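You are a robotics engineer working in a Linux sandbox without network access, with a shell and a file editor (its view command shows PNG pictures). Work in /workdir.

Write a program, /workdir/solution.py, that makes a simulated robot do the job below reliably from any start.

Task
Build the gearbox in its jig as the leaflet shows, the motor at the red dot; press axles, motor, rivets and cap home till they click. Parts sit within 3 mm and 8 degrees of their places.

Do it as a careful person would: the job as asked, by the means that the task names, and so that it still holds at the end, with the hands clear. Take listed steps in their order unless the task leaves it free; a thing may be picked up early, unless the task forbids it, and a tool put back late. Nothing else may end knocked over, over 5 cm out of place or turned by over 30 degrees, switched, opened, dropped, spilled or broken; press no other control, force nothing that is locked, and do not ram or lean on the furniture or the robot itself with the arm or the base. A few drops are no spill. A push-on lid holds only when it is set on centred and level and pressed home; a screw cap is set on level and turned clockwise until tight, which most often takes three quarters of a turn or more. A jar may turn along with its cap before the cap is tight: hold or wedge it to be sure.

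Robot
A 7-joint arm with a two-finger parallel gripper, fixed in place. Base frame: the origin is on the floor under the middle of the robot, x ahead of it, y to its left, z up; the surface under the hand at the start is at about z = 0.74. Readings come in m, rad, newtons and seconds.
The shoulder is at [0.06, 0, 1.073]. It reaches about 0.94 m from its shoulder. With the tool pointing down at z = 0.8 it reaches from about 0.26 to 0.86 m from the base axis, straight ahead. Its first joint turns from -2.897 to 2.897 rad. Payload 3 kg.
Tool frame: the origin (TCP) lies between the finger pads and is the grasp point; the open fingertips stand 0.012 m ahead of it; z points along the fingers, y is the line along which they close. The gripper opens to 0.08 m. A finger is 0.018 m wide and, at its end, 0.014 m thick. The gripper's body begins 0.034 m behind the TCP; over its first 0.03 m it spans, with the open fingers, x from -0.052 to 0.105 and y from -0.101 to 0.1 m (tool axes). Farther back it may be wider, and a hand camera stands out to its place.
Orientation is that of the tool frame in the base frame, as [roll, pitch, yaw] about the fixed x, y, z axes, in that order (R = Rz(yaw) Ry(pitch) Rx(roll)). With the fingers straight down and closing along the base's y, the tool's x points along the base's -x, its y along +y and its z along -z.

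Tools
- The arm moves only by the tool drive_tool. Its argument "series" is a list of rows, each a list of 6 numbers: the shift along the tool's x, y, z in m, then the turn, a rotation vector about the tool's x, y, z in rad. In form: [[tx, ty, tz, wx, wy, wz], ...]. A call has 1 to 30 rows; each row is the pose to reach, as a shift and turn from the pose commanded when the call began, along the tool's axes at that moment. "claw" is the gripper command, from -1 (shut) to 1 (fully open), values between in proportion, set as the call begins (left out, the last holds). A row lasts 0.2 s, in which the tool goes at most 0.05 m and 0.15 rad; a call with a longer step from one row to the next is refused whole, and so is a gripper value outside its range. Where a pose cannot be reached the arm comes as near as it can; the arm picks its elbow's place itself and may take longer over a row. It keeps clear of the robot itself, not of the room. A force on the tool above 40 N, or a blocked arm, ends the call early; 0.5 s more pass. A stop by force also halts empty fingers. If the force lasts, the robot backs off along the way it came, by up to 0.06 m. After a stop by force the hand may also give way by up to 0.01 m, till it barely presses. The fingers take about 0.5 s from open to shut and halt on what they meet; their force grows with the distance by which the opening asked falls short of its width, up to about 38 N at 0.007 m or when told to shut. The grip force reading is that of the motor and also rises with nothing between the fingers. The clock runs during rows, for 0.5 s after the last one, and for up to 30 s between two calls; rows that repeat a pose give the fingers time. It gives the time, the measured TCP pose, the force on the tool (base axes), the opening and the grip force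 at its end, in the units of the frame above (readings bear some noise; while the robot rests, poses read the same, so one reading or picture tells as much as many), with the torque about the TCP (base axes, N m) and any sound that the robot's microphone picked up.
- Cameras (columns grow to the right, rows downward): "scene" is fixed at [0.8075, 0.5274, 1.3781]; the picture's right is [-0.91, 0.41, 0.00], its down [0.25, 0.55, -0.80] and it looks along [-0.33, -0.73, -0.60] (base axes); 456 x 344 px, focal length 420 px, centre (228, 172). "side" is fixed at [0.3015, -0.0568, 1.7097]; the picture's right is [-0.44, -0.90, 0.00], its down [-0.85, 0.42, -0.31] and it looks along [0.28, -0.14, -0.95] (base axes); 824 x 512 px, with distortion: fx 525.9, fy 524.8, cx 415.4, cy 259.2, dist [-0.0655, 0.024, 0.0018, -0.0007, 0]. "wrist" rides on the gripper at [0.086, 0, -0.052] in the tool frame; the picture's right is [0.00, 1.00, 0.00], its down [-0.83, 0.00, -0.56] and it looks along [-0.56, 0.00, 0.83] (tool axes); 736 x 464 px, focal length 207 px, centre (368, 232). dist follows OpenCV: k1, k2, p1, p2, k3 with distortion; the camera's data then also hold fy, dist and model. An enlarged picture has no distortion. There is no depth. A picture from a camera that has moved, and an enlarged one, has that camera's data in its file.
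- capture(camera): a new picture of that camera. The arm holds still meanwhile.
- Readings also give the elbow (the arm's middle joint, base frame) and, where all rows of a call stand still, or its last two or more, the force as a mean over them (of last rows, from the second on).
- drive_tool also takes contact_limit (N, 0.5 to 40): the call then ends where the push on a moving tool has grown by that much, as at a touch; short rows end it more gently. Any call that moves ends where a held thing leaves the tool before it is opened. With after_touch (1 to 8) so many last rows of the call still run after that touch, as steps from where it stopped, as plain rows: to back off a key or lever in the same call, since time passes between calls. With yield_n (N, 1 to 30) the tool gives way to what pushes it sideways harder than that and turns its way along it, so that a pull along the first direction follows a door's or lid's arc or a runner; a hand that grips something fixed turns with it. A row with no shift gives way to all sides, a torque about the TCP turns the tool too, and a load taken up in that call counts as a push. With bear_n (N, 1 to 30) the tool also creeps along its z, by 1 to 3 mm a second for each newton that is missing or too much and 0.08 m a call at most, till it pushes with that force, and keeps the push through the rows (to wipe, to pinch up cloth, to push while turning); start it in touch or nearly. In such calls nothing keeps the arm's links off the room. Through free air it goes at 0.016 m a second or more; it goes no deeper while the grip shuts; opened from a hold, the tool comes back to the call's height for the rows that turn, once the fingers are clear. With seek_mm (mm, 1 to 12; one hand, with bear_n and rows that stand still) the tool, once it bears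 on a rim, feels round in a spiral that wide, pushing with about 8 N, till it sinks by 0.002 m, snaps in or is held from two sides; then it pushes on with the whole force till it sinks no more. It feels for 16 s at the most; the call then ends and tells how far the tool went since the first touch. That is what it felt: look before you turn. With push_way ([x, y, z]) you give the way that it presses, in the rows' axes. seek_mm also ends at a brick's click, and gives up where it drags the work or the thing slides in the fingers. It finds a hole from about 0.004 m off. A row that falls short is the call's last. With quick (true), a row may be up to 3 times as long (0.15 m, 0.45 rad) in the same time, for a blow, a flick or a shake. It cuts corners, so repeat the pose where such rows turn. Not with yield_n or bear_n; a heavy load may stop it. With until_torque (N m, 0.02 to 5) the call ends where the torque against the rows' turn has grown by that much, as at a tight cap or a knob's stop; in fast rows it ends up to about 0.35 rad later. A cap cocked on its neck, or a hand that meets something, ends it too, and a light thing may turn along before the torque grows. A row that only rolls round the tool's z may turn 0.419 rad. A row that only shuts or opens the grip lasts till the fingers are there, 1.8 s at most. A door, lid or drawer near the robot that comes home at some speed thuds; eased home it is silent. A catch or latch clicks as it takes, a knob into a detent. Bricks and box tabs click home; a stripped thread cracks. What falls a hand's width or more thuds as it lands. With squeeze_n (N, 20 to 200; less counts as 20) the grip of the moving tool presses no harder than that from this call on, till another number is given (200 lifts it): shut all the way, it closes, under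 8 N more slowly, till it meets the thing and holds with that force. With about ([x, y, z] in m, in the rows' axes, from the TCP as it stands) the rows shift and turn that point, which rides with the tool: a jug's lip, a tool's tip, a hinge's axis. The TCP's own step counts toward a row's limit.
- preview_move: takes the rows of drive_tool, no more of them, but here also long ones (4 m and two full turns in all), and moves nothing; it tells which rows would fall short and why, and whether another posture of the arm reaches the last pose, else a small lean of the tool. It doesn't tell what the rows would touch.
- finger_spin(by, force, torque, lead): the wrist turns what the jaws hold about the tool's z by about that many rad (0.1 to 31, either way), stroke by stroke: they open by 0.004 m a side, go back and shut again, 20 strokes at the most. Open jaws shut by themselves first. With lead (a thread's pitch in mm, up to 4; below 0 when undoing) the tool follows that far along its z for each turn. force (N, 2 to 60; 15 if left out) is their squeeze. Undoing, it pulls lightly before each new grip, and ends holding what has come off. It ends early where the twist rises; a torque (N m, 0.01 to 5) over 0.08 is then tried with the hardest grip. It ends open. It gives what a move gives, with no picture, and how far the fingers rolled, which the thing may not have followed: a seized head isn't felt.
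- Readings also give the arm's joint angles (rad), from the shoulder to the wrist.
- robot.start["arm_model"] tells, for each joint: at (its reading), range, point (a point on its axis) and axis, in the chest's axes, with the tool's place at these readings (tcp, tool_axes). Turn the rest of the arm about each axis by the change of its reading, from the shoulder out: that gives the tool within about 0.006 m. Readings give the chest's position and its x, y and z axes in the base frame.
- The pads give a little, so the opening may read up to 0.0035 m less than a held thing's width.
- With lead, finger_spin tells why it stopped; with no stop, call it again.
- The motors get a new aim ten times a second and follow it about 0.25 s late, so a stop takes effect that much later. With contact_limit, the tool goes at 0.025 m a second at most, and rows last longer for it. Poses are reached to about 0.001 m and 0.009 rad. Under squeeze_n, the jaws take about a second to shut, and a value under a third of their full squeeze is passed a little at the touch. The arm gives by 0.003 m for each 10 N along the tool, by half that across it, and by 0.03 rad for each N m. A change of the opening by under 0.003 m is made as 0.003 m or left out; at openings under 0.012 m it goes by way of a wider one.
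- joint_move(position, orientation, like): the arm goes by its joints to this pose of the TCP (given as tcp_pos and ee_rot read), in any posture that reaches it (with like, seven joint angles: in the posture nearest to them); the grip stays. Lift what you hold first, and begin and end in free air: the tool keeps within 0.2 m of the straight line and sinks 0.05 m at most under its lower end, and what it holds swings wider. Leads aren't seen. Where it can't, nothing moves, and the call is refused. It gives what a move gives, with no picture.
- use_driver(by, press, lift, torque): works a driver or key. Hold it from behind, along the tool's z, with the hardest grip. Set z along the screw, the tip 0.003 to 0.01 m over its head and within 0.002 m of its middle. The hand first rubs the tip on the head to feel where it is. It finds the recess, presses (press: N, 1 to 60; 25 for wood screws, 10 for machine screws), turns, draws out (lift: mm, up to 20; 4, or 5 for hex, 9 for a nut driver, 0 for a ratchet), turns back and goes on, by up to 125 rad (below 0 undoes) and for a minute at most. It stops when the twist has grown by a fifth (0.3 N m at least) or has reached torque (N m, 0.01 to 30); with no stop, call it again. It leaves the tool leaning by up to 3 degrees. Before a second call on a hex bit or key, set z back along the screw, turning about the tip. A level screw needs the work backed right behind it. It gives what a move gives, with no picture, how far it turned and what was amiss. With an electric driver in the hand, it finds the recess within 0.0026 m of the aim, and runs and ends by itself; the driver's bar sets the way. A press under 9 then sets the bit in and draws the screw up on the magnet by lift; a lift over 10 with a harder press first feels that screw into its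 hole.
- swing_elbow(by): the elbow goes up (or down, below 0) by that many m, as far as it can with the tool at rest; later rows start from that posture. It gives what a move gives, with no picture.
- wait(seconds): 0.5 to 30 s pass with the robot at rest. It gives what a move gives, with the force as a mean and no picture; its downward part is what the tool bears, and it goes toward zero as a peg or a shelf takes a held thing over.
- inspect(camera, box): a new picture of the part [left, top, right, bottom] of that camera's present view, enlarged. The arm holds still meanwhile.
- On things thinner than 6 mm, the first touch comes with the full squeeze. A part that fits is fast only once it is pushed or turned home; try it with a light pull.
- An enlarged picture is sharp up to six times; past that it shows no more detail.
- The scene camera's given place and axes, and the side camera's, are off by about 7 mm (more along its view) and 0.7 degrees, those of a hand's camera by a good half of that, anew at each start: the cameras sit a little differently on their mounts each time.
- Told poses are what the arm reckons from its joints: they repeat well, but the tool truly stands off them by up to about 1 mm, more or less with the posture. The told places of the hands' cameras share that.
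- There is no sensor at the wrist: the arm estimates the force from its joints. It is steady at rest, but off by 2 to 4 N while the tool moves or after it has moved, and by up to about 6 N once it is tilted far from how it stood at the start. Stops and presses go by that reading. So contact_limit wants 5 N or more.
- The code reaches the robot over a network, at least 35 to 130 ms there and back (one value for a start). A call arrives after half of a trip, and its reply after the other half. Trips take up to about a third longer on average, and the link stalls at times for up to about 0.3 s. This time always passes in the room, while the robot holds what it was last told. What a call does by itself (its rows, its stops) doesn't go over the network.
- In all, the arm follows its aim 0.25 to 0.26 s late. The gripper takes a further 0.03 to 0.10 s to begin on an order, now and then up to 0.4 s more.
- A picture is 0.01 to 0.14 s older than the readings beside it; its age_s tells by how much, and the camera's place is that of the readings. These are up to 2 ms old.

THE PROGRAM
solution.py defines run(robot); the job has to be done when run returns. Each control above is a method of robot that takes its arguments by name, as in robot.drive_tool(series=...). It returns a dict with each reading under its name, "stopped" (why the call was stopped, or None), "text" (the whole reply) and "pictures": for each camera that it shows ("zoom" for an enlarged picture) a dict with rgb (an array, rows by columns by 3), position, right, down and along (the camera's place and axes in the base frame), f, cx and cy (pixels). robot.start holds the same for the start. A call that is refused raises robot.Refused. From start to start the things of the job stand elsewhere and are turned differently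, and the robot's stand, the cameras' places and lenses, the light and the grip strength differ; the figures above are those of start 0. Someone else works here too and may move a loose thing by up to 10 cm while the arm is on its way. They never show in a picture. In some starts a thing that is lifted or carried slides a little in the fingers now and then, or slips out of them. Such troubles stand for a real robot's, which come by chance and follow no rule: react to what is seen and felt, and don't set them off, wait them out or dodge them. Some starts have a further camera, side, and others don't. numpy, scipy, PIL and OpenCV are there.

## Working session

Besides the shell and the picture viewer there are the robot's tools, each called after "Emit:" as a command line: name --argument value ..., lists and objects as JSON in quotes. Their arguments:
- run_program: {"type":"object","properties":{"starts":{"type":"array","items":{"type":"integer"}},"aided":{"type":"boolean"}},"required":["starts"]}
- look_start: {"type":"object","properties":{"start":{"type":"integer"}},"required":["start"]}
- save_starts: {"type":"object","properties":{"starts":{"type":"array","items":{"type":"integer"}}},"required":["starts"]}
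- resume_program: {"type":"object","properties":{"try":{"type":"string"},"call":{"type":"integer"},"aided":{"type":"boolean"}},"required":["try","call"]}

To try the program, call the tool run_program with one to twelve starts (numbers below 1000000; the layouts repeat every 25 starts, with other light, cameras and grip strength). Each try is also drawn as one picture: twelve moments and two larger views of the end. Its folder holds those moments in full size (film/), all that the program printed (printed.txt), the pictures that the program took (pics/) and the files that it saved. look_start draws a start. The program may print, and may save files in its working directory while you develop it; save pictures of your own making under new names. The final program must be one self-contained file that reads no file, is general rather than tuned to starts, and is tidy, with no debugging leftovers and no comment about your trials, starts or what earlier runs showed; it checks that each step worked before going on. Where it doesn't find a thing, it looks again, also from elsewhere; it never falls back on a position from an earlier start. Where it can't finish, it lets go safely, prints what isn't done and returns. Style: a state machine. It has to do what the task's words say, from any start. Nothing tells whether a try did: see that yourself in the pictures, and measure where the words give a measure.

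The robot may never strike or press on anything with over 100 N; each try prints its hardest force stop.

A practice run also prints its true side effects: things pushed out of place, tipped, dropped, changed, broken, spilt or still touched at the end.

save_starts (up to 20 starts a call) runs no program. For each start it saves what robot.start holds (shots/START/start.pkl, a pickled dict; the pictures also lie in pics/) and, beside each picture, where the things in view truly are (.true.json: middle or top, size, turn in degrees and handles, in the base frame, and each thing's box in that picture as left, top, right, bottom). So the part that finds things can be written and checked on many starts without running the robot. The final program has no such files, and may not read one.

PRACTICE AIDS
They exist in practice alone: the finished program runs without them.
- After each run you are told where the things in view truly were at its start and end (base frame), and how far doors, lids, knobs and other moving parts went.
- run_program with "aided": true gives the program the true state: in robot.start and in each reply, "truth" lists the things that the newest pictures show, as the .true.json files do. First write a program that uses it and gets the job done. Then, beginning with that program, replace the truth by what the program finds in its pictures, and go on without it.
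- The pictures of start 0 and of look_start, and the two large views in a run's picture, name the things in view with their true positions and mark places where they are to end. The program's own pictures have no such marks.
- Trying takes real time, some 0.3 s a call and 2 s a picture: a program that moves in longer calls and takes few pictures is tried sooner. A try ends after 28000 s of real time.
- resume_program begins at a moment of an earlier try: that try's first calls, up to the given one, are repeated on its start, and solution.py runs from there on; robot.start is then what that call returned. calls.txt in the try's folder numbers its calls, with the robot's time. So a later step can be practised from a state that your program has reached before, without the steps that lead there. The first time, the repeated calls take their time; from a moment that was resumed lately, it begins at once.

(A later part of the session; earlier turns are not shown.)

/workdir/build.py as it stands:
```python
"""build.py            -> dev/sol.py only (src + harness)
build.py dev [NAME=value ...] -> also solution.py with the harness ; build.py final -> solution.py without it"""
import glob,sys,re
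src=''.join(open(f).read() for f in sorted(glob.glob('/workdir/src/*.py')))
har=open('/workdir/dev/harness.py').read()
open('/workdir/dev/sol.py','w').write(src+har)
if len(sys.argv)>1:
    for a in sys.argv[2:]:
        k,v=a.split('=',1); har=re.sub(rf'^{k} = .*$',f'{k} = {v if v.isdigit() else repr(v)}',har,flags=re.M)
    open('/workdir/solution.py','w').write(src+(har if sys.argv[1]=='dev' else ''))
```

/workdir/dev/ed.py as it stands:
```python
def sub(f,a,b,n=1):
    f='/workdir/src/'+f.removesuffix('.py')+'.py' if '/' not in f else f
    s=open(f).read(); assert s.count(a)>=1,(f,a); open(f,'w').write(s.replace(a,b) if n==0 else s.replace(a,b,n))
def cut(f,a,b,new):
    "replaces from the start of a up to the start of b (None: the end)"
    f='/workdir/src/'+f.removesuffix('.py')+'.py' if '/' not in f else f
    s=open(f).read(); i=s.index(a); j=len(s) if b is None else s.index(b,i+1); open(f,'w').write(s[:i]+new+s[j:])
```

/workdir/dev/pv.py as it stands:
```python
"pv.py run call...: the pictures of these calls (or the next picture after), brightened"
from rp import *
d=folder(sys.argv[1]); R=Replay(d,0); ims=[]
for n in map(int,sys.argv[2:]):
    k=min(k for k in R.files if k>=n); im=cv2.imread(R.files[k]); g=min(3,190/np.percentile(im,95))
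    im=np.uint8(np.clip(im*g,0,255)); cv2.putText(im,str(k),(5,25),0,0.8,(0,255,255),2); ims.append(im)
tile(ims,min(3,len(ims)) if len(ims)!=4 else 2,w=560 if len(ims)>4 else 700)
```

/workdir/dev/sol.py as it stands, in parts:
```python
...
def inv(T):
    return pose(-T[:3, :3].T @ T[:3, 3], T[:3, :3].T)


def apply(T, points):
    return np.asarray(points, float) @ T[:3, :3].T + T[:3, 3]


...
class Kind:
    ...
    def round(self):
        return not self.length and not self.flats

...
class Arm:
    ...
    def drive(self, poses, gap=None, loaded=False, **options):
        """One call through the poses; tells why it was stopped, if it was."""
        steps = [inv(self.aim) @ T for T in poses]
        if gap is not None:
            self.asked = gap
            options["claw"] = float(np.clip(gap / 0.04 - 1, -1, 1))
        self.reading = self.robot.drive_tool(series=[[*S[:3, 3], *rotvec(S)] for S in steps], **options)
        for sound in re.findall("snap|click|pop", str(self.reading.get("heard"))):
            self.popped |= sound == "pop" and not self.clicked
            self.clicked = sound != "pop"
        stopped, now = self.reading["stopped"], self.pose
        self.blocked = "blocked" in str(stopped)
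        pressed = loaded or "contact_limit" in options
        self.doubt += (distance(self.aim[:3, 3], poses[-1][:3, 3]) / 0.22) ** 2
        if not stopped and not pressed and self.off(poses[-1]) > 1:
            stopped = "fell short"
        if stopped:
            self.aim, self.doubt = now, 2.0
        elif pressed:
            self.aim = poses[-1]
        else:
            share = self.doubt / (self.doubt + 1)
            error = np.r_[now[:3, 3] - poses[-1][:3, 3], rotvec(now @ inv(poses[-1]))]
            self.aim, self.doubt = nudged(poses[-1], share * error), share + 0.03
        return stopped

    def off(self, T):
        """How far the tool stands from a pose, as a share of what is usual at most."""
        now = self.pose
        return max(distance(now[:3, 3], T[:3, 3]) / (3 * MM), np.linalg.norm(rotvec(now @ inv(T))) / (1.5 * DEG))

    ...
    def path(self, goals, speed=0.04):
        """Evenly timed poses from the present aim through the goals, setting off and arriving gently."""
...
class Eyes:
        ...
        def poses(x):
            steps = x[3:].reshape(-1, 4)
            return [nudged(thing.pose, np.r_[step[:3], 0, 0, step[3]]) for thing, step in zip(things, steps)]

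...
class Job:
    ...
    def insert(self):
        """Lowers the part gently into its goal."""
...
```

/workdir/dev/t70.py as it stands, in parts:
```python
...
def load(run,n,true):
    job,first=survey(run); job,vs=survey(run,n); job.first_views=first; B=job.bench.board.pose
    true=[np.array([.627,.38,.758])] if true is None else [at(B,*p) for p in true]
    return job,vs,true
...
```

```bash
cd /workdir; python - <<'E'
import pickle,numpy as np
np.set_printoptions(precision=2,suppress=True,linewidth=200)
L=pickle.load(open('/workdir/runs/055_start708/log.pkl','rb'))
for k in [*range(39,48),*range(138,146)]:
    n,kw,r=L[k]
    if n=='drive_tool': print(k,len(kw['series']),{a:round(b,2) for a,b in kw.items() if a!='series'},r['stopped'],np.array(r['tcp_pos'])*1000,np.array(r['force']),round(r['finger_gap']*1000,1),r['finger_force'],np.array(r['joint angles']))
E
sed -n '/^\[39[0-9]\] PLAN/,/^\[41[0-9]\] CARRY/p' runs/055_start703/trace.txt | cut -c1-230 | head -12; cd dev; python pv.py 055_start708 41 49 51 140
```

```text
39 27 {'claw': -0.35} None [618.1  17.4 830.2] [0.  1.1 1. ] 26.0 0.1 [ 1.22  1.11 -1.2   2.43 -0.59 -0.57 -1.38]
40 5 {'claw': -0.35} None [616.8  19.2 789.9] [-0.7  0.1  3.6] 26.0 0.0 [ 1.1   1.06 -0.93  2.44 -0.07 -0.57 -1.95]
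42 4 {} None [615.9  18.7 790.2] [-0.1  0.3  3.3] 26.0 0.1 [ 1.1   1.06 -0.93  2.44 -0.07 -0.57 -1.95]
43 14 {'contact_limit': 8.0} None [616.1  18.9 784.2] [-1.3  1.1  1.3] 26.0 0.0 [ 1.04  1.02 -0.84  2.43  0.07 -0.58 -2.1 ]
44 1 {'claw': -0.5} None [616.1  18.9 784.2] [-1.2  1.1  1.4] 19.9 0.1 [ 1.04  1.02 -0.84  2.43  0.07 -0.58 -2.1 ]
45 1 {'claw': -0.73} None [616.1  18.9 784.2] [-1.2  1.1  1.4] 10.9 0.1 [ 1.04  1.02 -0.84  2.43  0.07 -0.58 -2.1 ]
46 1 {'claw': -0.35} None [616.1  18.9 784.2] [-1.3  1.1  1.4] 26.0 0.2 [ 1.04  1.02 -0.84  2.43  0.07 -0.58 -2.1 ]
47 6 {} None [615.6  18.9 809.9] [-1.3  0.7 -0.9] 26.0 0.0 [ 1.07  0.95 -0.89  2.47  0.04 -0.55 -2.13]
138 27 {'claw': -0.35} None [617.9  20.2 830.1] [0.1 1.  2.1] 26.0 0.1 [ 0.04  0.41 -0.    2.25 -2.23  0.42 -0.44]
139 5 {'claw': -0.35} None [616.9  18.8 788.9] [-0.5  0.6  2.4] 26.0 0.0 [ 0.05  0.51  0.01  2.23 -2.35  0.52 -0.39]
141 4 {} None [616.4  19.2 779. ] [-1.5 -0.4  2.7] 26.0 0.0 [ 0.05  0.54  0.02  2.22 -2.38  0.53 -0.37]
142 8 {'contact_limit': 8.0} None [616.6  19.  763.8] [-1.7  1.2  2.5] 26.0 0.0 [ 0.04  0.58  0.02  2.2  -2.4   0.55 -0.34]
143 1 {'claw': -0.5} None [616.4  18.9 763.8] [-1.9  1.   2.4] 19.9 0.4 [ 0.04  0.58  0.03  2.2  -2.4   0.55 -0.33]
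144 1 {'claw': -0.73} None [616.4  18.9 763.8] [-1.9  1.2  2.3] 19.1 32.7 [ 0.04  0.58  0.03  2.2  -2.4   0.55 -0.33]
145 6 {} None [616.8  19.  798.4] [-0.5 -0.3 -0.8] 19.1 32.8 [ 0.05  0.48  0.01  2.24 -2.35  0.5  -0.39]
[396] PLAN->PICK rivet b=[-277.17 -240.93    5.17] t90 goal=lying cost=9.9 w=9.5 rough=False tilt 0->0 lift=5.4 mid=[ 4.5  -0.    7.85] q3=0.56 cpu=1.2 t=729
[396] PICK->CARRY rivet b=[-277.17 -240.93    5.17] t90 gap=8.7 q3=0.41 cpu=0.1 t=741
    fit rivet met=0.93 d=[-0.34 -0.53  0.02] r=[ 0.04 -0.05  0.  ]
    #400 ['contact_limit=8.0'] row 8: the force on the tool   p=[342.9 412.3 751.9] F=[ 0. -0.  1.] 
[403] CARRY->INSERT rivet b=[-277.17 -240.93    5.17] t90 q3=0.57 cpu=0.0 t=745
[404] INSERT->RELEASE rivet b=[-277.17 -240.93    5.17] t90 q3=0.54 cpu=0.0 t=747
[405] RELEASE->LOCATE rivet b=[-174.08 -242.73    5.55] t90 q3=0.61 cpu=0.0 t=750
[407] LOCATE->PLAN rivet b=[-173.6  -242.73    5.61] t90 q3=0.51 cpu=0.8 t=756
    identify rivet score=0.78 d=[ 0.33 -0.34  0.05] tilt=90
[411] PLAN->PICK rivet b=[-173.6  -242.73    5.61] t90 goal=lying cost=13.5 w=9.5 rough=False tilt 0->0 lift=5.4 mid=[ 4.5  -0.    7.83] q3=0.51 cpu=0.8 t=756
[411] PICK->CARRY rivet b=[-173.6  -242.73    5.61] t90 gap=8.8 q3=0.65 cpu=0.2 t=769
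    fit rivet met=0.94 d=[-0.36  0.22  0.12] r=[0.08 0.05 0.21]
```

View /workdir/m.png

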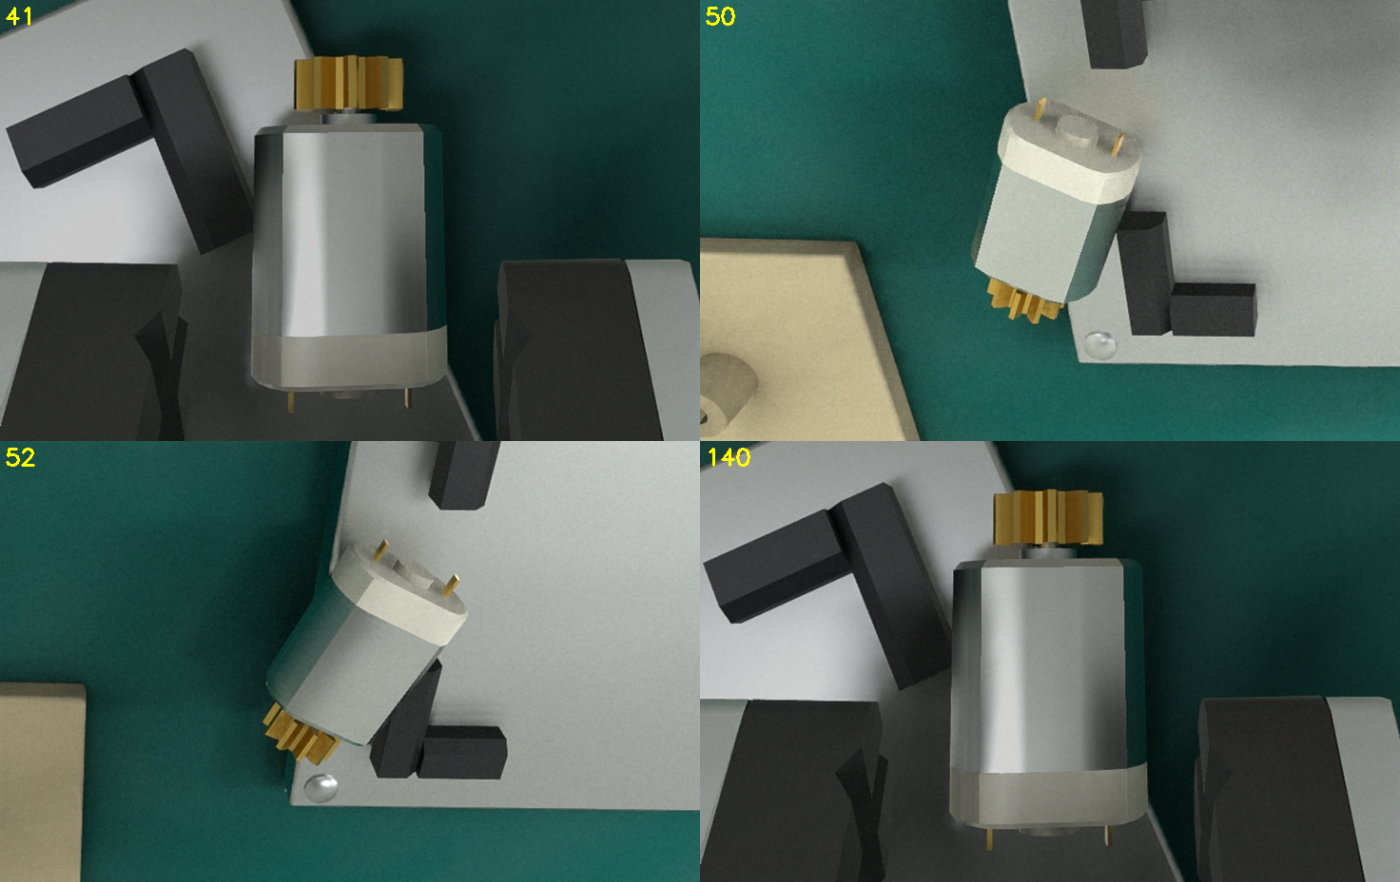

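```bash
cd /workdir; python - <<'E'
import sys; sys.path.insert(0,'/workdir/dev')
from ed import *
sub('e_arm','''        if not stopped and not pressed and self.off(poses[-1]) > 1:
''','''        if not stopped and not loaded and self.off(poses[-1]) > (2.5 if pressed else 1):
''')
E
python - <<'E'
# how large is the offset after unstopped contact-limited calls in the recorded runs?
import pickle,glob,numpy as np
from scipy.spatial.transform import Rotation as R
out=[]
for f in glob.glob('/workdir/runs/05[0-6]*/log.pkl'):
    L=pickle.load(open(f,'rb')); prev=None
    for k in sorted(L):
        n,kw,r=L[k]
        if n not in('drive_tool','joint_move'): continue
        if n=='drive_tool' and prev is not None and 'contact_limit' in kw and not r['stopped']:
            R0=R.from_euler('xyz',prev['ee_rot']); s=np.array(kw['series'][-1])
            d=np.linalg.norm(np.array(prev['tcp_pos'])+R0.apply(s[:3])-r['tcp_pos'])*1000
            a=np.degrees((R0*R.from_rotvec(s[3:])*R.from_euler('xyz',r['ee_rot']).inv()).magnitude())
            out.append((max(d/3,a/1.5),d,a,f.split('/')[-2],k))
        prev=r
out.sort(reverse=True); print(len(out))
for o in out[:14]: print(np.round(o[:3],1),o[3:])
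E
python build.py dev
```

```text
1466
[ 7.  21.1  0.8] ('055_start708', 57)
[ 6.9 20.6  0.8] ('055_start708', 71)
[ 6.9 20.6  0.6] ('055_start708', 43)
[ 6.4 19.2  0.9] ('055_start708', 85)
[1.1 3.2 0.5] ('050_start506', 1458)
[0.8 2.5 0.2] ('052_start603', 560)
[0.8 2.5 0.2] ('052_start603', 135)
[0.7 2.2 0.3] ('052_start603', 161)
[0.7 2.2 0. ] ('052_start603', 1005)
[0.7 2.2 0.1] ('055_start707', 73)
[0.7 2.1 0.1] ('054_start605', 220)
[0.7 2.  0.6] ('052_start609', 130)
[0.7 2.  0.5] ('050_start504', 129)
[0.7 2.  0.3] ('052_start605', 172)
```

Emit:
run_program --starts '[712,713,714,715,716,717,718,719,720,721,722,723]'

```text
start 712: the program ran to its end; ended at 1192 s after 696 calls; force stops 0; side effects: none; picture: runs/057_start712/film.png
truly, at the start (base frame, m): grey gear case middle [0.449, -0.096, 0.757], turned 165.0 degrees; white gear middle [0.775, -0.002, 0.758], turned -90.0 degrees; white gear middle [0.775, -0.052, 0.758], turned -90.0 degrees; white gear middle [0.775, -0.102, 0.758], turned -90.0 degrees; orange output gear middle [0.775, -0.152, 0.77], turned -90.0 degrees; long red sleeve middle [0.673, -0.325, 0.748], turned 163.0 degrees; middle yellow sleeve middle [0.818, -0.194, 0.745], turned 92.0 degrees; short blue sleeve middle [0.549, -0.12, 0.744], turned -145.0 degrees; blue top plate middle [0.574, -0.241, 0.75], turned -95.0 degrees; black feed roller middle [0.708, -0.21, 0.752], turned -124.0 degrees; small motor middle [0.728, 0.017, 0.754], turned 49.0 degrees; black push rivet middle [0.718, -0.351, 0.745], turned -167.0 degrees; black push rivet middle [0.639, -0.081, 0.751], turned -97.0 degrees; black push rivet middle [0.511, -0.283, 0.745], turned 75.0 degrees; black push rivet middle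 [0.817, -0.266, 0.748], turned -12.0 degrees; green shaft cap middle [0.571, -0.074, 0.744], turned -26.0 degrees
truly, at the end (base frame, m): grey gear case middle [0.62, 0.148, 0.765], turned -90.0 degrees; white gear middle [0.62, 0.178, 0.762], turned -43.0 degrees; white gear middle [0.62, 0.154, 0.766], turned -45.0 degrees; white gear middle [0.62, 0.13, 0.77], turned -32.0 degrees; orange output gear middle [0.62, 0.106, 0.786], turned -62.0 degrees; long red sleeve middle [0.62, 0.178, 0.773], turned -36.0 degrees; middle yellow sleeve middle [0.62, 0.154, 0.775], turned 60.0 degrees; short blue sleeve middle [0.62, 0.13, 0.777], turned -86.0 degrees; blue top plate middle [0.621, 0.148, 0.783], turned -90.0 degrees; black feed roller middle [0.62, 0.107, 0.791], turned -108.0 degrees; steel axle middle [0.62, 0.13, 0.769], turned -45.0 degrees; small motor middle [0.62, 0.201, 0.772], turned -90.0 degrees; black push rivet middle [0.641, 0.087, 0.784], turned -75.0 degrees; black push rivet middle [0.641, 0.208, 0.784], turned 0.0 degrees; black push rivet middle [0.599, 0.087, 0.784], turned -112.0 degrees; black push rivet middle [0.599, 0.208, 0.784], turned 14.0 degrees
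The gearbox is built.
built 20 cpu 180 MB 249 {'SEARCH': 0, 'LOCATE': 29, 'PICK': 34, 'PRESS': 10}

start 713: the program ran to its end; ended at 1237 s after 684 calls; force stops 0; side effects: none; picture: runs/057_start713/film.png
truly, at the start (base frame, m): grey gear case middle [0.492, -0.022, 0.757], turned -171.0 degrees; white gear middle [0.775, -0.002, 0.758], turned -90.0 degrees; white gear middle [0.775, -0.052, 0.758], turned -90.0 degrees; white gear middle [0.775, -0.102, 0.758], turned -90.0 degrees; orange output gear middle [0.735, -0.2, 0.762], turned 76.0 degrees; long red sleeve middle [0.718, -0.314, 0.748], turned 137.0 degrees; middle yellow sleeve middle [0.593, -0.051, 0.746], turned 87.0 degrees; short blue sleeve middle [0.722, 0.182, 0.744], turned 72.0 degrees; blue top plate middle [0.57, -0.223, 0.75], turned -90.0 degrees; black feed roller middle [0.765, -0.335, 0.746], turned 61.0 degrees; small motor middle [0.625, 0.011, 0.751], turned 180.0 degrees; black push rivet middle [0.54, -0.322, 0.745], turned 143.0 degrees; black push rivet middle [0.551, -0.108, 0.745], turned 13.0 degrees; black push rivet middle [0.413, -0.099, 0.745], turned 60.0 degrees; black push rivet middle [0.849, -0.286, 0.745], turned -130.0 degrees; green shaft cap middle [0.684, -0.352, 0.744], turned 163.0 degrees
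truly, at the end (base frame, m): grey gear case middle [0.62, 0.147, 0.765], turned -90.0 degrees; white gear middle [0.62, 0.177, 0.762], turned -45.0 degrees; white gear middle [0.62, 0.153, 0.766], turned -41.0 degrees; white gear middle [0.621, 0.129, 0.77], turned -33.0 degrees; orange output gear middle [0.621, 0.105, 0.786], turned 106.0 degrees; long red sleeve middle [0.62, 0.177, 0.773], turned -67.0 degrees; middle yellow sleeve middle [0.62, 0.153, 0.775], turned 131.0 degrees; blue top plate middle [0.62, 0.147, 0.783], turned -90.0 degrees; black feed roller middle [0.621, 0.105, 0.791], turned 150.0 degrees; steel axle middle [0.62, 0.129, 0.769], turned -45.0 degrees; small motor middle [0.62, 0.2, 0.772], turned -90.0 degrees; black push rivet middle [0.641, 0.087, 0.784], turned -15.0 degrees; black push rivet middle [0.641, 0.208, 0.784], turned 61.0 degrees; black push rivet middle [0.599, 0.087, 0.784], turned -119.0 degrees; black push rivet middle [0.599, 0.208, 0.784], turned -180.0 degrees; green shaft cap middle [0.621, 0.105, 0.803], turned -90.0 degrees
The gearbox is built.
built 20 cpu 208 MB 298 {'SEARCH': 1, 'LOCATE': 27, 'PICK': 30, 'PRESS': 9}

start 714: the program ran to its end; ended at 1082 s after 655 calls; force stops 0; side effects: none; picture: runs/057_start714/film.png
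truly, at the start (base frame, m): grey gear case middle [0.417, -0.069, 0.757], turned -84.0 degrees; white gear middle [0.775, -0.152, 0.758], turned -90.0 degrees; white gear middle [0.775, -0.202, 0.758], turned -90.0 degrees; white gear middle [0.775, -0.252, 0.758], turned -90.0 degrees; orange output gear middle [0.741, -0.402, 0.762], turned -123.0 degrees; long red sleeve middle [0.768, -0.468, 0.748], turned -105.0 degrees; middle yellow sleeve middle [0.635, -0.444, 0.746], turned 20.0 degrees; short blue sleeve middle [0.712, -0.014, 0.744], turned 98.0 degrees; blue top plate middle [0.57, -0.372, 0.75], turned -90.0 degrees; black feed roller middle [0.705, -0.489, 0.746], turned -144.0 degrees; small motor middle [0.718, -0.152, 0.766], turned -90.0 degrees; black push rivet middle [0.611, -0.391, 0.745], turned -90.0 degrees; black push rivet middle [0.779, -0.36, 0.751], turned -162.0 degrees; black push rivet middle [0.721, -0.065, 0.745], turned 164.0 degrees; black push rivet middle [0.485, -0.219, 0.745], turned -87.0 degrees; green shaft cap middle [0.665, -0.112, 0.747], turned 9.0 degrees
truly, at the end (base frame, m): grey gear case middle [0.62, -0.002, 0.765], turned -90.0 degrees; white gear middle [0.621, 0.028, 0.762], turned -30.0 degrees; white gear middle [0.62, 0.004, 0.766], turned -30.0 degrees; white gear middle [0.62, -0.02, 0.77], turned -121.0 degrees; orange output gear middle [0.621, -0.044, 0.786], turned -96.0 degrees; long red sleeve middle [0.62, 0.028, 0.773], turned 16.0 degrees; middle yellow sleeve middle [0.62, 0.004, 0.775], turned 87.0 degrees; short blue sleeve middle [0.62, -0.02, 0.777], turned 69.0 degrees; blue top plate middle [0.621, -0.002, 0.783], turned -90.0 degrees; black feed roller middle [0.621, -0.044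, 0.791], turned -69.0 degrees; steel axle middle [0.62, -0.02, 0.769], turned -120.0 degrees; small motor middle [0.62, 0.051, 0.772], turned 90.0 degrees; black push rivet middle [0.641, -0.062, 0.784], turned -50.0 degrees; black push rivet middle [0.599, -0.062, 0.784], turned -136.0 degrees; black push rivet middle [0.599, 0.059, 0.784], turned -151.0 degrees; black push rivet middle [0.641, 0.059, 0.784], turned 5.0 degrees
The gearbox is built.
built 20 cpu 184 MB 300 {'SEARCH': 2, 'LOCATE': 27, 'PICK': 31, 'PRESS': 10}

start 715: the program ran to its end; ended at 1682 s after 941 calls; force stops 0; side effects: none; picture: runs/057_start715/film.png
truly, at the start (base frame, m): grey gear case middle [0.49, 0.358, 0.757], turned -167.0 degrees; white gear middle [0.656, 0.582, 0.758], turned -45.0 degrees; white gear middle [0.691, 0.546, 0.758], turned -45.0 degrees; white gear middle [0.727, 0.511, 0.758], turned -45.0 degrees; orange output gear middle [0.82, 0.416, 0.762], turned 11.0 degrees; long red sleeve middle [0.577, 0.406, 0.748], turned -52.0 degrees; middle yellow sleeve middle [0.745, 0.419, 0.752], turned 108.0 degrees; short blue sleeve middle [0.421, 0.451, 0.744], turned -61.0 degrees; blue top plate middle [0.638, 0.267, 0.75], turned -49.0 degrees; black feed roller middle [0.694, 0.305, 0.746], turned -39.0 degrees; small motor middle [0.569, 0.549, 0.751], turned 135.0 degrees; black push rivet middle [0.663, 0.238, 0.754], turned 26.0 degrees; black push rivet middle [0.789, 0.247, 0.745], turned -82.0 degrees; black push rivet middle [0.666, 0.119, 0.745], turned 48.0 degrees; black push rivet middle [0.678, 0.472, 0.751], turned -83.0 degrees; green shaft cap middle [0.622, 0.385, 0.744], turned 73.0 degrees
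truly, at the end (base frame, m): grey gear case middle [0.44, 0.579, 0.765], turned -45.0 degrees; white gear middle [0.419, 0.6, 0.762], turned 7.0 degrees; white gear middle [0.436, 0.583, 0.766], turned 30.0 degrees; white gear middle [0.453, 0.566, 0.77], turned 30.0 degrees; orange output gear middle [0.47, 0.549, 0.786], turned -138.0 degrees; long red sleeve middle [0.419, 0.6, 0.773], turned 27.0 degrees; middle yellow sleeve middle [0.436, 0.583, 0.775], turned -173.0 degrees; short blue sleeve middle [0.453, 0.566, 0.777], turned -117.0 degrees; blue top plate middle [0.44, 0.579, 0.783], turned -45.0 degrees; black feed roller middle [0.47, 0.549, 0.791], turned -25.0 degrees; steel axle middle [0.453, 0.566, 0.769], turned 25.0 degrees; small motor middle [0.403, 0.616, 0.772], turned -45.0 degrees; black push rivet middle [0.468, 0.521, 0.784], turned 60.0 degrees; black push rivet middle [0.383, 0.607, 0.784], turned -150.0 degrees; black push rivet middle [0.498, 0.551, 0.784], turned 0.0 degrees; black push rivet middle [0.412, 0.636, 0.784], turned -45.0 degrees
The gearbox is built.
built 20 cpu 311 MB 305 {'SEARCH': 5, 'LOCATE': 44, 'PICK': 46, 'PRESS': 10}

start 716: the program ran to its end; ended at 1184 s after 674 calls; force stops 0; side effects: none; picture: runs/057_start716/film.png
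truly, at the start (base frame, m): grey gear case middle [0.486, -0.154, 0.757], turned 85.0 degrees; white gear middle [0.775, -0.103, 0.758], turned -90.0 degrees; white gear middle [0.775, -0.153, 0.758], turned -90.0 degrees; white gear middle [0.775, -0.203, 0.758], turned -90.0 degrees; orange output gear middle [0.723, -0.238, 0.762], turned 85.0 degrees; long red sleeve middle [0.646, -0.419, 0.748], turned -94.0 degrees; middle yellow sleeve middle [0.679, -0.414, 0.746], turned 163.0 degrees; short blue sleeve middle [0.442, -0.385, 0.744], turned 60.0 degrees; blue top plate middle [0.559, -0.357, 0.75], turned -97.0 degrees; black feed roller middle [0.572, -0.096, 0.746], turned 67.0 degrees; small motor middle [0.625, -0.071, 0.749], turned -13.0 degrees; black push rivet middle [0.715, -0.334, 0.751], turned 99.0 degrees; black push rivet middle [0.769, -0.011, 0.745], turned -106.0 degrees; black push rivet middle [0.724, -0.422, 0.745], turned -134.0 degrees; black push rivet middle [0.742, -0.318, 0.751], turned 151.0 degrees; green shaft cap middle [0.784, -0.452, 0.744], turned 121.0 degrees
truly, at the end (base frame, m): grey gear case middle [0.62, 0.048, 0.765], turned -90.0 degrees; white gear middle [0.62, 0.078, 0.762], turned -30.0 degrees; white gear middle [0.621, 0.054, 0.766], turned -53.0 degrees; white gear middle [0.62, 0.03, 0.77], turned -31.0 degrees; orange output gear middle [0.62, 0.006, 0.787], turned 97.0 degrees; long red sleeve middle [0.62, 0.078, 0.773], turned 74.0 degrees; middle yellow sleeve middle [0.621, 0.054, 0.775], turned -108.0 degrees; short blue sleeve middle [0.621, 0.03, 0.777], turned 168.0 degrees; blue top plate middle [0.62, 0.048, 0.783], turned -90.0 degrees; black feed roller middle [0.62, 0.007, 0.791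], turned 54.0 degrees; steel axle middle [0.62, 0.03, 0.769], turned -30.0 degrees; small motor middle [0.62, 0.101, 0.772], turned -89.0 degrees; black push rivet middle [0.641, -0.013, 0.784], turned 20.0 degrees; black push rivet middle [0.599, 0.108, 0.784], turned -149.0 degrees; black push rivet middle [0.641, 0.108, 0.784], turned 31.0 degrees; black push rivet middle [0.599, -0.013, 0.784], turned -135.0 degrees
The gearbox is built.
built 20 cpu 230 MB 255 {'SEARCH': 0, 'LOCATE': 28, 'PICK': 32, 'PRESS': 10}

start 717: the program ran to its end; ended at 1633 s after 769 calls; force stops 0; side effects: none; picture: runs/057_start717/film.png
truly, at the start (base frame, m): grey gear case middle [0.447, -0.056, 0.757], turned 13.0 degrees; white gear middle [0.776, -0.068, 0.758], turned -89.0 degrees; white gear middle [0.777, -0.118, 0.758], turned -89.0 degrees; white gear middle [0.778, -0.168, 0.758], turned -89.0 degrees; orange output gear middle [0.781, -0.32, 0.762], turned 151.0 degrees; long red sleeve middle [0.688, -0.191, 0.754], turned 39.0 degrees; middle yellow sleeve middle [0.645, -0.281, 0.752], turned -14.0 degrees; short blue sleeve middle [0.694, -0.156, 0.75], turned 49.0 degrees; blue top plate middle [0.575, -0.255, 0.75], turned -92.0 degrees; black feed roller middle [0.471, -0.304, 0.746], turned 167.0 degrees; small motor middle [0.611, -0.084, 0.748], turned 77.0 degrees; black push rivet middle [0.616, -0.2, 0.745], turned 17.0 degrees; black push rivet middle [0.473, -0.24, 0.745], turned -104.0 degrees; black push rivet middle [0.858, -0.371, 0.745], turned -79.0 degrees; black push rivet middle [0.449, 0.107, 0.745], turned 150.0 degrees; green shaft cap middle [0.704, -0.368, 0.744], turned 49.0 degrees
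truly, at the end (base frame, m): grey gear case middle [0.62, 0.097, 0.765], turned -90.0 degrees; white gear middle [0.62, 0.127, 0.762], turned -46.0 degrees; white gear middle [0.62, 0.104, 0.766], turned -30.0 degrees; white gear middle [0.62, 0.08, 0.77], turned -29.0 degrees; orange output gear middle [0.62, 0.056, 0.786], turned -177.0 degrees; long red sleeve middle [0.62, 0.127, 0.773], turned 134.0 degrees; middle yellow sleeve middle [0.62, 0.103, 0.775], turned 167.0 degrees; short blue sleeve middle [0.62, 0.079, 0.777], turned 104.0 degrees; blue top plate middle [0.62, 0.097, 0.783], turned -90.0 degrees; black feed roller middle [0.471, -0.304, 0.746], turned 167.0 degrees; small motor middle [0.62, 0.15, 0.772], turned -90.0 degrees; black push rivet middle [0.599, 0.158, 0.784], turned 105.0 degrees; black push rivet middle [0.599, 0.037, 0.784], turned -120.0 degrees; black push rivet middle [0.81, -0.355, 0.745], turned 173.0 degrees; black push rivet middle [0.641, 0.158, 0.784], turned -150.0 degrees; green shaft cap middle [0.704, -0.368, 0.744], turned 49.0 degrees
Not built in: rivet, roller, cap
built 17 cpu 541 MB 315 {'SEARCH': 6, 'LOCATE': 51, 'PICK': 27, 'PRESS': 8}

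start 718: the program ran to its end; ended at 1163 s after 651 calls; force stops 0; side effects: none; picture: runs/057_start718/film.png
truly, at the start (base frame, m): grey gear case middle [0.44, 0.435, 0.757], turned 127.0 degrees; white gear middle [0.62, 0.617, 0.758], turned -45.0 degrees; white gear middle [0.656, 0.582, 0.758], turned -45.0 degrees; white gear middle [0.691, 0.546, 0.758], turned -45.0 degrees; orange output gear middle [0.716, 0.469, 0.762], turned 103.0 degrees; long red sleeve middle [0.535, 0.451, 0.748], turned -59.0 degrees; middle yellow sleeve middle [0.528, 0.229, 0.746], turned 134.0 degrees; short blue sleeve middle [0.586, 0.397, 0.744], turned -10.0 degrees; blue top plate middle [0.637, 0.269, 0.75], turned -44.0 degrees; black feed roller middle [0.49, 0.655, 0.746], turned 42.0 degrees; small motor middle [0.436, 0.585, 0.756], turned -113.0 degrees; black push rivet middle [0.514, 0.476, 0.745], turned 90.0 degrees; black push rivet middle [0.664, 0.425, 0.751], turned 126.0 degrees; black push rivet middle [0.683, 0.359, 0.751], turned -33.0 degrees; black push rivet middle [0.536, 0.596, 0.745], turned 34.0 degrees; green shaft cap middle [0.854, 0.36, 0.744], turned 91.0 degrees
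truly, at the end (base frame, m): grey gear case middle [0.405, 0.614, 0.765], turned -45.0 degrees; white gear middle [0.384, 0.635, 0.762], turned -15.0 degrees; white gear middle [0.401, 0.618, 0.766], turned 30.0 degrees; white gear middle [0.418, 0.601, 0.77], turned 30.0 degrees; orange output gear middle [0.435, 0.584, 0.786], turned 132.0 degrees; long red sleeve middle [0.384, 0.635, 0.773], turned 62.0 degrees; middle yellow sleeve middle [0.401, 0.618, 0.775], turned -159.0 degrees; short blue sleeve middle [0.418, 0.601, 0.777], turned -57.0 degrees; blue top plate middle [0.406, 0.614, 0.783], turned -45.0 degrees; black feed roller middle [0.436, 0.584, 0.791], turned 57.0 degrees; steel axle middle [0.418, 0.601, 0.769], turned 0.0 degrees; small motor middle [0.368, 0.651, 0.772], turned -45.0 degrees; black push rivet middle [0.377, 0.671, 0.784], turned -43.0 degrees; black push rivet middle [0.433, 0.556, 0.784], turned -91.0 degrees; black push rivet middle [0.463, 0.586, 0.784], turned 0.0 degrees; black push rivet middle [0.347, 0.642, 0.784], turned -120.0 degrees
The gearbox is built.
built 20 cpu 241 MB 259 {'SEARCH': 0, 'LOCATE': 28, 'PICK': 32, 'PRESS': 10}

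start 719: the program ran to its end; ended at 1427 s after 778 calls; force stops 0; side effects: none; picture: runs/057_start719/film.png
truly, at the start (base frame, m): grey gear case middle [0.39, 0.061, 0.757], turned 32.0 degrees; white gear middle [0.775, -0.002, 0.758], turned -90.0 degrees; white gear middle [0.775, -0.052, 0.758], turned -90.0 degrees; white gear middle [0.775, -0.102, 0.758], turned -90.0 degrees; orange output gear middle [0.764, -0.218, 0.762], turned 81.0 degrees; long red sleeve middle [0.715, 0.088, 0.748], turned -89.0 degrees; middle yellow sleeve middle [0.641, -0.065, 0.752], turned -4.0 degrees; short blue sleeve middle [0.713, -0.085, 0.75], turned -111.0 degrees; blue top plate middle [0.442, -0.191, 0.75], turned -116.0 degrees; black feed roller middle [0.849, -0.308, 0.746], turned 177.0 degrees; small motor middle [0.699, -0.027, 0.754], turned -166.0 degrees; black push rivet middle [0.814, -0.319, 0.745], turned 95.0 degrees; black push rivet middle [0.414, -0.161, 0.745], turned 137.0 degrees; black push rivet middle [0.63, -0.29, 0.745], turned -156.0 degrees; black push rivet middle [0.703, -0.119, 0.751], turned -24.0 degrees; green shaft cap middle [0.525, -0.144, 0.744], turned 137.0 degrees
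truly, at the end (base frame, m): grey gear case middle [0.62, 0.148, 0.765], turned -90.0 degrees; white gear middle [0.62, 0.178, 0.762], turned -45.0 degrees; white gear middle [0.62, 0.154, 0.766], turned -45.0 degrees; white gear middle [0.62, 0.13, 0.77], turned -32.0 degrees; orange output gear middle [0.621, 0.106, 0.786], turned 112.0 degrees; long red sleeve middle [0.62, 0.178, 0.773], turned -24.0 degrees; middle yellow sleeve middle [0.62, 0.154, 0.775], turned 44.0 degrees; short blue sleeve middle [0.62, 0.13, 0.777], turned -95.0 degrees; blue top plate middle [0.621, 0.148, 0.783], turned -90.0 degrees; black feed roller middle [0.62, 0.106, 0.791], turned 0.0 degrees; steel axle middle [0.62, 0.13, 0.769], turned -45.0 degrees; small motor middle [0.62, 0.201, 0.772], turned 87.0 degrees; black push rivet middle [0.599, 0.208, 0.784], turned 46.0 degrees; black push rivet middle [0.641, 0.208, 0.784], turned -61.0 degrees; black push rivet middle [0.641, 0.087, 0.784], turned -165.0 degrees; black push rivet middle [0.599, 0.087, 0.784], turned -106.0 degrees
The gearbox is built.
built 20 cpu 341 MB 309 {'SEARCH': 3, 'LOCATE': 32, 'PICK': 36, 'PRESS': 10}

start 720: the program ran to its end; ended at 1379 s after 787 calls; force stops 0; side effects: none; picture: runs/057_start720/film.png
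truly, at the start (base frame, m): grey gear case middle [0.342, 0.427, 0.757], turned 2.0 degrees; white gear middle [0.171, 0.785, 0.758], turned 0.0 degrees; white gear middle [0.221, 0.785, 0.758], turned 0.0 degrees; white gear middle [0.271, 0.785, 0.758], turned 0.0 degrees; orange output gear middle [0.358, 0.778, 0.762], turned -158.0 degrees; long red sleeve middle [0.059, 0.695, 0.748], turned -83.0 degrees; middle yellow sleeve middle [0.409, 0.697, 0.752], turned 68.0 degrees; short blue sleeve middle [0.306, 0.62, 0.744], turned 84.0 degrees; blue top plate middle [0.365, 0.557, 0.75], turned -1.0 degrees; black feed roller middle [0.396, 0.732, 0.752], turned -80.0 degrees; small motor middle [0.113, 0.686, 0.748], turned 167.0 degrees; black push rivet middle [0.49, 0.665, 0.745], turned 33.0 degrees; black push rivet middle [0.229, 0.736, 0.751], turned 164.0 degrees; black push rivet middle [0.096, 0.804, 0.745], turned -2.0 degrees; black push rivet middle [0.481, 0.61, 0.745], turned -69.0 degrees; green shaft cap middle [0.47, 0.508, 0.744], turned 149.0 degrees
truly, at the end (base frame, m): grey gear case middle [0.003, 0.62, 0.765], turned 0.0 degrees; white gear middle [-0.027, 0.621, 0.762], turned 73.0 degrees; white gear middle [-0.003, 0.621, 0.766], turned 60.0 degrees; white gear middle [0.021, 0.621, 0.77], turned 75.0 degrees; orange output gear middle [0.045, 0.621, 0.786], turned -137.0 degrees; long red sleeve middle [-0.027, 0.621, 0.773], turned 49.0 degrees; middle yellow sleeve middle [-0.003, 0.621, 0.775], turned 149.0 degrees; short blue sleeve middle [0.021, 0.621, 0.777], turned 33.0 degrees; blue top plate middle [0.003, 0.621, 0.783], turned 0.0 degrees; black feed roller middle [0.044, 0.621, 0.791], turned -60.0 degrees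; steel axle middle [0.021, 0.62, 0.769], turned 83.0 degrees; small motor middle [-0.05, 0.62, 0.772], turned 179.0 degrees; black push rivet middle [0.063, 0.599, 0.784], turned -58.0 degrees; black push rivet middle [-0.058, 0.641, 0.784], turned -90.0 degrees; black push rivet middle [-0.058, 0.599, 0.784], turned -105.0 degrees; black push rivet middle [0.063, 0.641, 0.784], turned 16.0 degrees
The gearbox is built.
built 20 cpu 230 MB 305 {'SEARCH': 3, 'LOCATE': 34, 'PICK': 37, 'PRESS': 10}

start 721: the program ran to its end; ended at 996 s after 594 calls; force stops 0; side effects: none; picture: runs/057_start721/film.png
truly, at the start (base frame, m): grey gear case middle [0.392, -0.026, 0.757], turned 55.0 degrees; white gear middle [0.775, -0.002, 0.758], turned -90.0 degrees; white gear middle [0.775, -0.052, 0.758], turned -90.0 degrees; white gear middle [0.775, -0.102, 0.758], turned -90.0 degrees; orange output gear middle [0.765, -0.221, 0.762], turned -27.0 degrees; long red sleeve middle [0.753, -0.32, 0.748], turned -159.0 degrees; middle yellow sleeve middle [0.722, 0.097, 0.746], turned -62.0 degrees; blue top plate middle [0.514, -0.239, 0.75], turned -70.0 degrees; black feed roller middle [0.839, 0.175, 0.746], turned 105.0 degrees; small motor middle [0.73, -0.038, 0.754], turned -148.0 degrees; black push rivet middle [0.716, 0.184, 0.745], turned -160.0 degrees; black push rivet middle [0.69, 0.095, 0.745], turned 172.0 degrees; black push rivet middle [0.514, 0.024, 0.745], turned -126.0 degrees; black push rivet middle [0.6, -0.128, 0.745], turned 101.0 degrees; green shaft cap middle [0.686, -0.107, 0.75], turned 71.0 degrees; plate rest middle [0.514, -0.239, 0.744], turned -70.0 degrees
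truly, at the end (base frame, m): grey gear case middle [0.62, 0.148, 0.765], turned -90.0 degrees; white gear middle [0.62, 0.178, 0.762], turned -44.0 degrees; white gear middle [0.62, 0.154, 0.766], turned -44.0 degrees; white gear middle [0.62, 0.13, 0.77], turned -30.0 degrees; orange output gear middle [0.62, 0.106, 0.786], turned 0.0 degrees; long red sleeve middle [0.62, 0.178, 0.773], turned 25.0 degrees; middle yellow sleeve middle [0.62, 0.154, 0.775], turned -30.0 degrees; blue top plate middle [0.62, 0.148, 0.783], turned -90.0 degrees; black feed roller middle [0.62, 0.106, 0.791], turned 150.0 degrees; steel axle middle [0.62, 0.13, 0.769], turned -44.0 degrees; small motor middle [0.62, 0.201, 0.772], turned 90.0 degrees; black push rivet middle [0.599, 0.209, 0.784], turned -120.0 degrees; black push rivet middle [0.641, 0.209, 0.784], turned 30.0 degrees; black push rivet middle [0.599, 0.088, 0.784], turned -133.0 degrees; black push rivet middle [0.641, 0.088, 0.784], turned 7.0 degrees; green shaft cap middle [0.62, 0.106, 0.802], turned 99.0 degrees
The gearbox is built.
built 20 cpu 168 MB 248 {'SEARCH': 0, 'LOCATE': 25, 'PICK': 29, 'PRESS': 10}

start 722: the program ran to its end; ended at 1077 s after 626 calls; force stops 1, the hardest at 40 N; side effects: none; picture: runs/057_start722/film.png
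truly, at the start (base frame, m): grey gear case middle [0.375, 0.321, 0.757], turned 47.0 degrees; white gear middle [0.68, 0.497, 0.758], turned -50.0 degrees; white gear middle [0.712, 0.459, 0.758], turned -50.0 degrees; white gear middle [0.745, 0.421, 0.758], turned -50.0 degrees; orange output gear middle [0.777, 0.383, 0.77], turned -50.0 degrees; long red sleeve middle [0.501, 0.359, 0.748], turned -118.0 degrees; middle yellow sleeve middle [0.595, 0.535, 0.746], turned -10.0 degrees; short blue sleeve middle [0.462, 0.271, 0.744], turned -6.0 degrees; blue top plate middle [0.647, 0.164, 0.75], turned -77.0 degrees; black feed roller middle [0.761, 0.326, 0.752], turned 143.0 degrees; small motor middle [0.543, 0.508, 0.748], turned 130.0 degrees; black push rivet middle [0.527, 0.56, 0.745], turned -98.0 degrees; black push rivet middle [0.461, 0.201, 0.745], turned -34.0 degrees; black push rivet middle [0.553, 0.584, 0.745], turned 32.0 degrees; black push rivet middle [0.624, 0.505, 0.745], turned 138.0 degrees; green shaft cap middle [0.741, 0.237, 0.75], turned 66.0 degrees
truly, at the end (base frame, m): grey gear case middle [0.44, 0.508, 0.765], turned -45.0 degrees; white gear middle [0.419, 0.529, 0.762], turned -20.0 degrees; white gear middle [0.436, 0.512, 0.766], turned 8.0 degrees; white gear middle [0.453, 0.495, 0.77], turned 23.0 degrees; orange output gear middle [0.47, 0.478, 0.786], turned -35.0 degrees; long red sleeve middle [0.419, 0.529, 0.773], turned -46.0 degrees; middle yellow sleeve middle [0.436, 0.512, 0.775], turned 51.0 degrees; short blue sleeve middle [0.453, 0.495, 0.777], turned -56.0 degrees; blue top plate middle [0.441, 0.508, 0.783], turned -45.0 degrees; black feed roller middle [0.47, 0.478, 0.791], turned 158.0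 degrees; steel axle middle [0.453, 0.495, 0.769], turned 10.0 degrees; small motor middle [0.403, 0.545, 0.772], turned 135.0 degrees; black push rivet middle [0.383, 0.536, 0.784], turned -94.0 degrees; black push rivet middle [0.498, 0.48, 0.784], turned -11.0 degrees; black push rivet middle [0.412, 0.566, 0.784], turned -140.0 degrees; black push rivet middle [0.468, 0.45, 0.784], turned 60.0 degrees
The gearbox is built.
built 20 cpu 196 MB 246 {'SEARCH': 0, 'LOCATE': 28, 'PICK': 31, 'PRESS': 10}

start 723: the program ran to its end; ended at 1380 s after 767 calls; force stops 0; side effects: none; picture: runs/057_start723/film.png
truly, at the start (base frame, m): grey gear case middle [0.514, 0.0, 0.757], turned 141.0 degrees; white gear middle [0.775, -0.002, 0.758], turned -90.0 degrees; white gear middle [0.775, -0.052, 0.758], turned -90.0 degrees; white gear middle [0.775, -0.102, 0.758], turned -90.0 degrees; orange output gear middle [0.785, -0.229, 0.762], turned -134.0 degrees; long red sleeve middle [0.675, 0.096, 0.745], turned -90.0 degrees; middle yellow sleeve middle [0.549, -0.313, 0.746], turned -128.0 degrees; short blue sleeve middle [0.757, -0.318, 0.744], turned 7.0 degrees; blue top plate middle [0.53, -0.17, 0.75], turned -97.0 degrees; black feed roller middle [0.709, 0.158, 0.746], turned -106.0 degrees; small motor middle [0.693, -0.024, 0.754], turned -125.0 degrees; black push rivet middle [0.704, -0.305, 0.745], turned 53.0 degrees; black push rivet middle [0.637, -0.091, 0.751], turned 39.0 degrees; black push rivet middle [0.7, -0.108, 0.751], turned 18.0 degrees; black push rivet middle [0.79, -0.157, 0.754], turned -7.0 degrees; green shaft cap middle [0.861, -0.306, 0.744], turned 9.0 degrees
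truly, at the end (base frame, m): grey gear case middle [0.62, 0.147, 0.765], turned -90.0 degrees; white gear middle [0.62, 0.177, 0.762], turned -44.0 degrees; white gear middle [0.62, 0.153, 0.766], turned -45.0 degrees; white gear middle [0.62, 0.129, 0.77], turned -28.0 degrees; orange output gear middle [0.621, 0.105, 0.786], turned -104.0 degrees; long red sleeve middle [0.62, 0.177, 0.773], turned 96.0 degrees; middle yellow sleeve middle [0.62, 0.153, 0.775], turned -6.0 degrees; short blue sleeve middle [0.621, 0.129, 0.777], turned 81.0 degrees; blue top plate middle [0.62, 0.147, 0.783], turned -90.0 degrees; black feed roller middle [0.621, 0.105, 0.791], turned -155.0 degrees; steel axle middle [0.62, 0.129, 0.769], turned -45.0 degrees; small motor middle [0.62, 0.2, 0.772], turned -90.0 degrees; black push rivet middle [0.641, 0.087, 0.784], turned -105.0 degrees; black push rivet middle [0.599, 0.208, 0.784], turned -164.0 degrees; black push rivet middle [0.641, 0.208, 0.784], turned 30.0 degrees; black push rivet middle [0.599, 0.087, 0.784], turned 14.0 degrees
The gearbox is built.
built 20 cpu 266 MB 326 {'SEARCH': 5, 'LOCATE': 30, 'PICK': 34, 'PRESS': 10}
```

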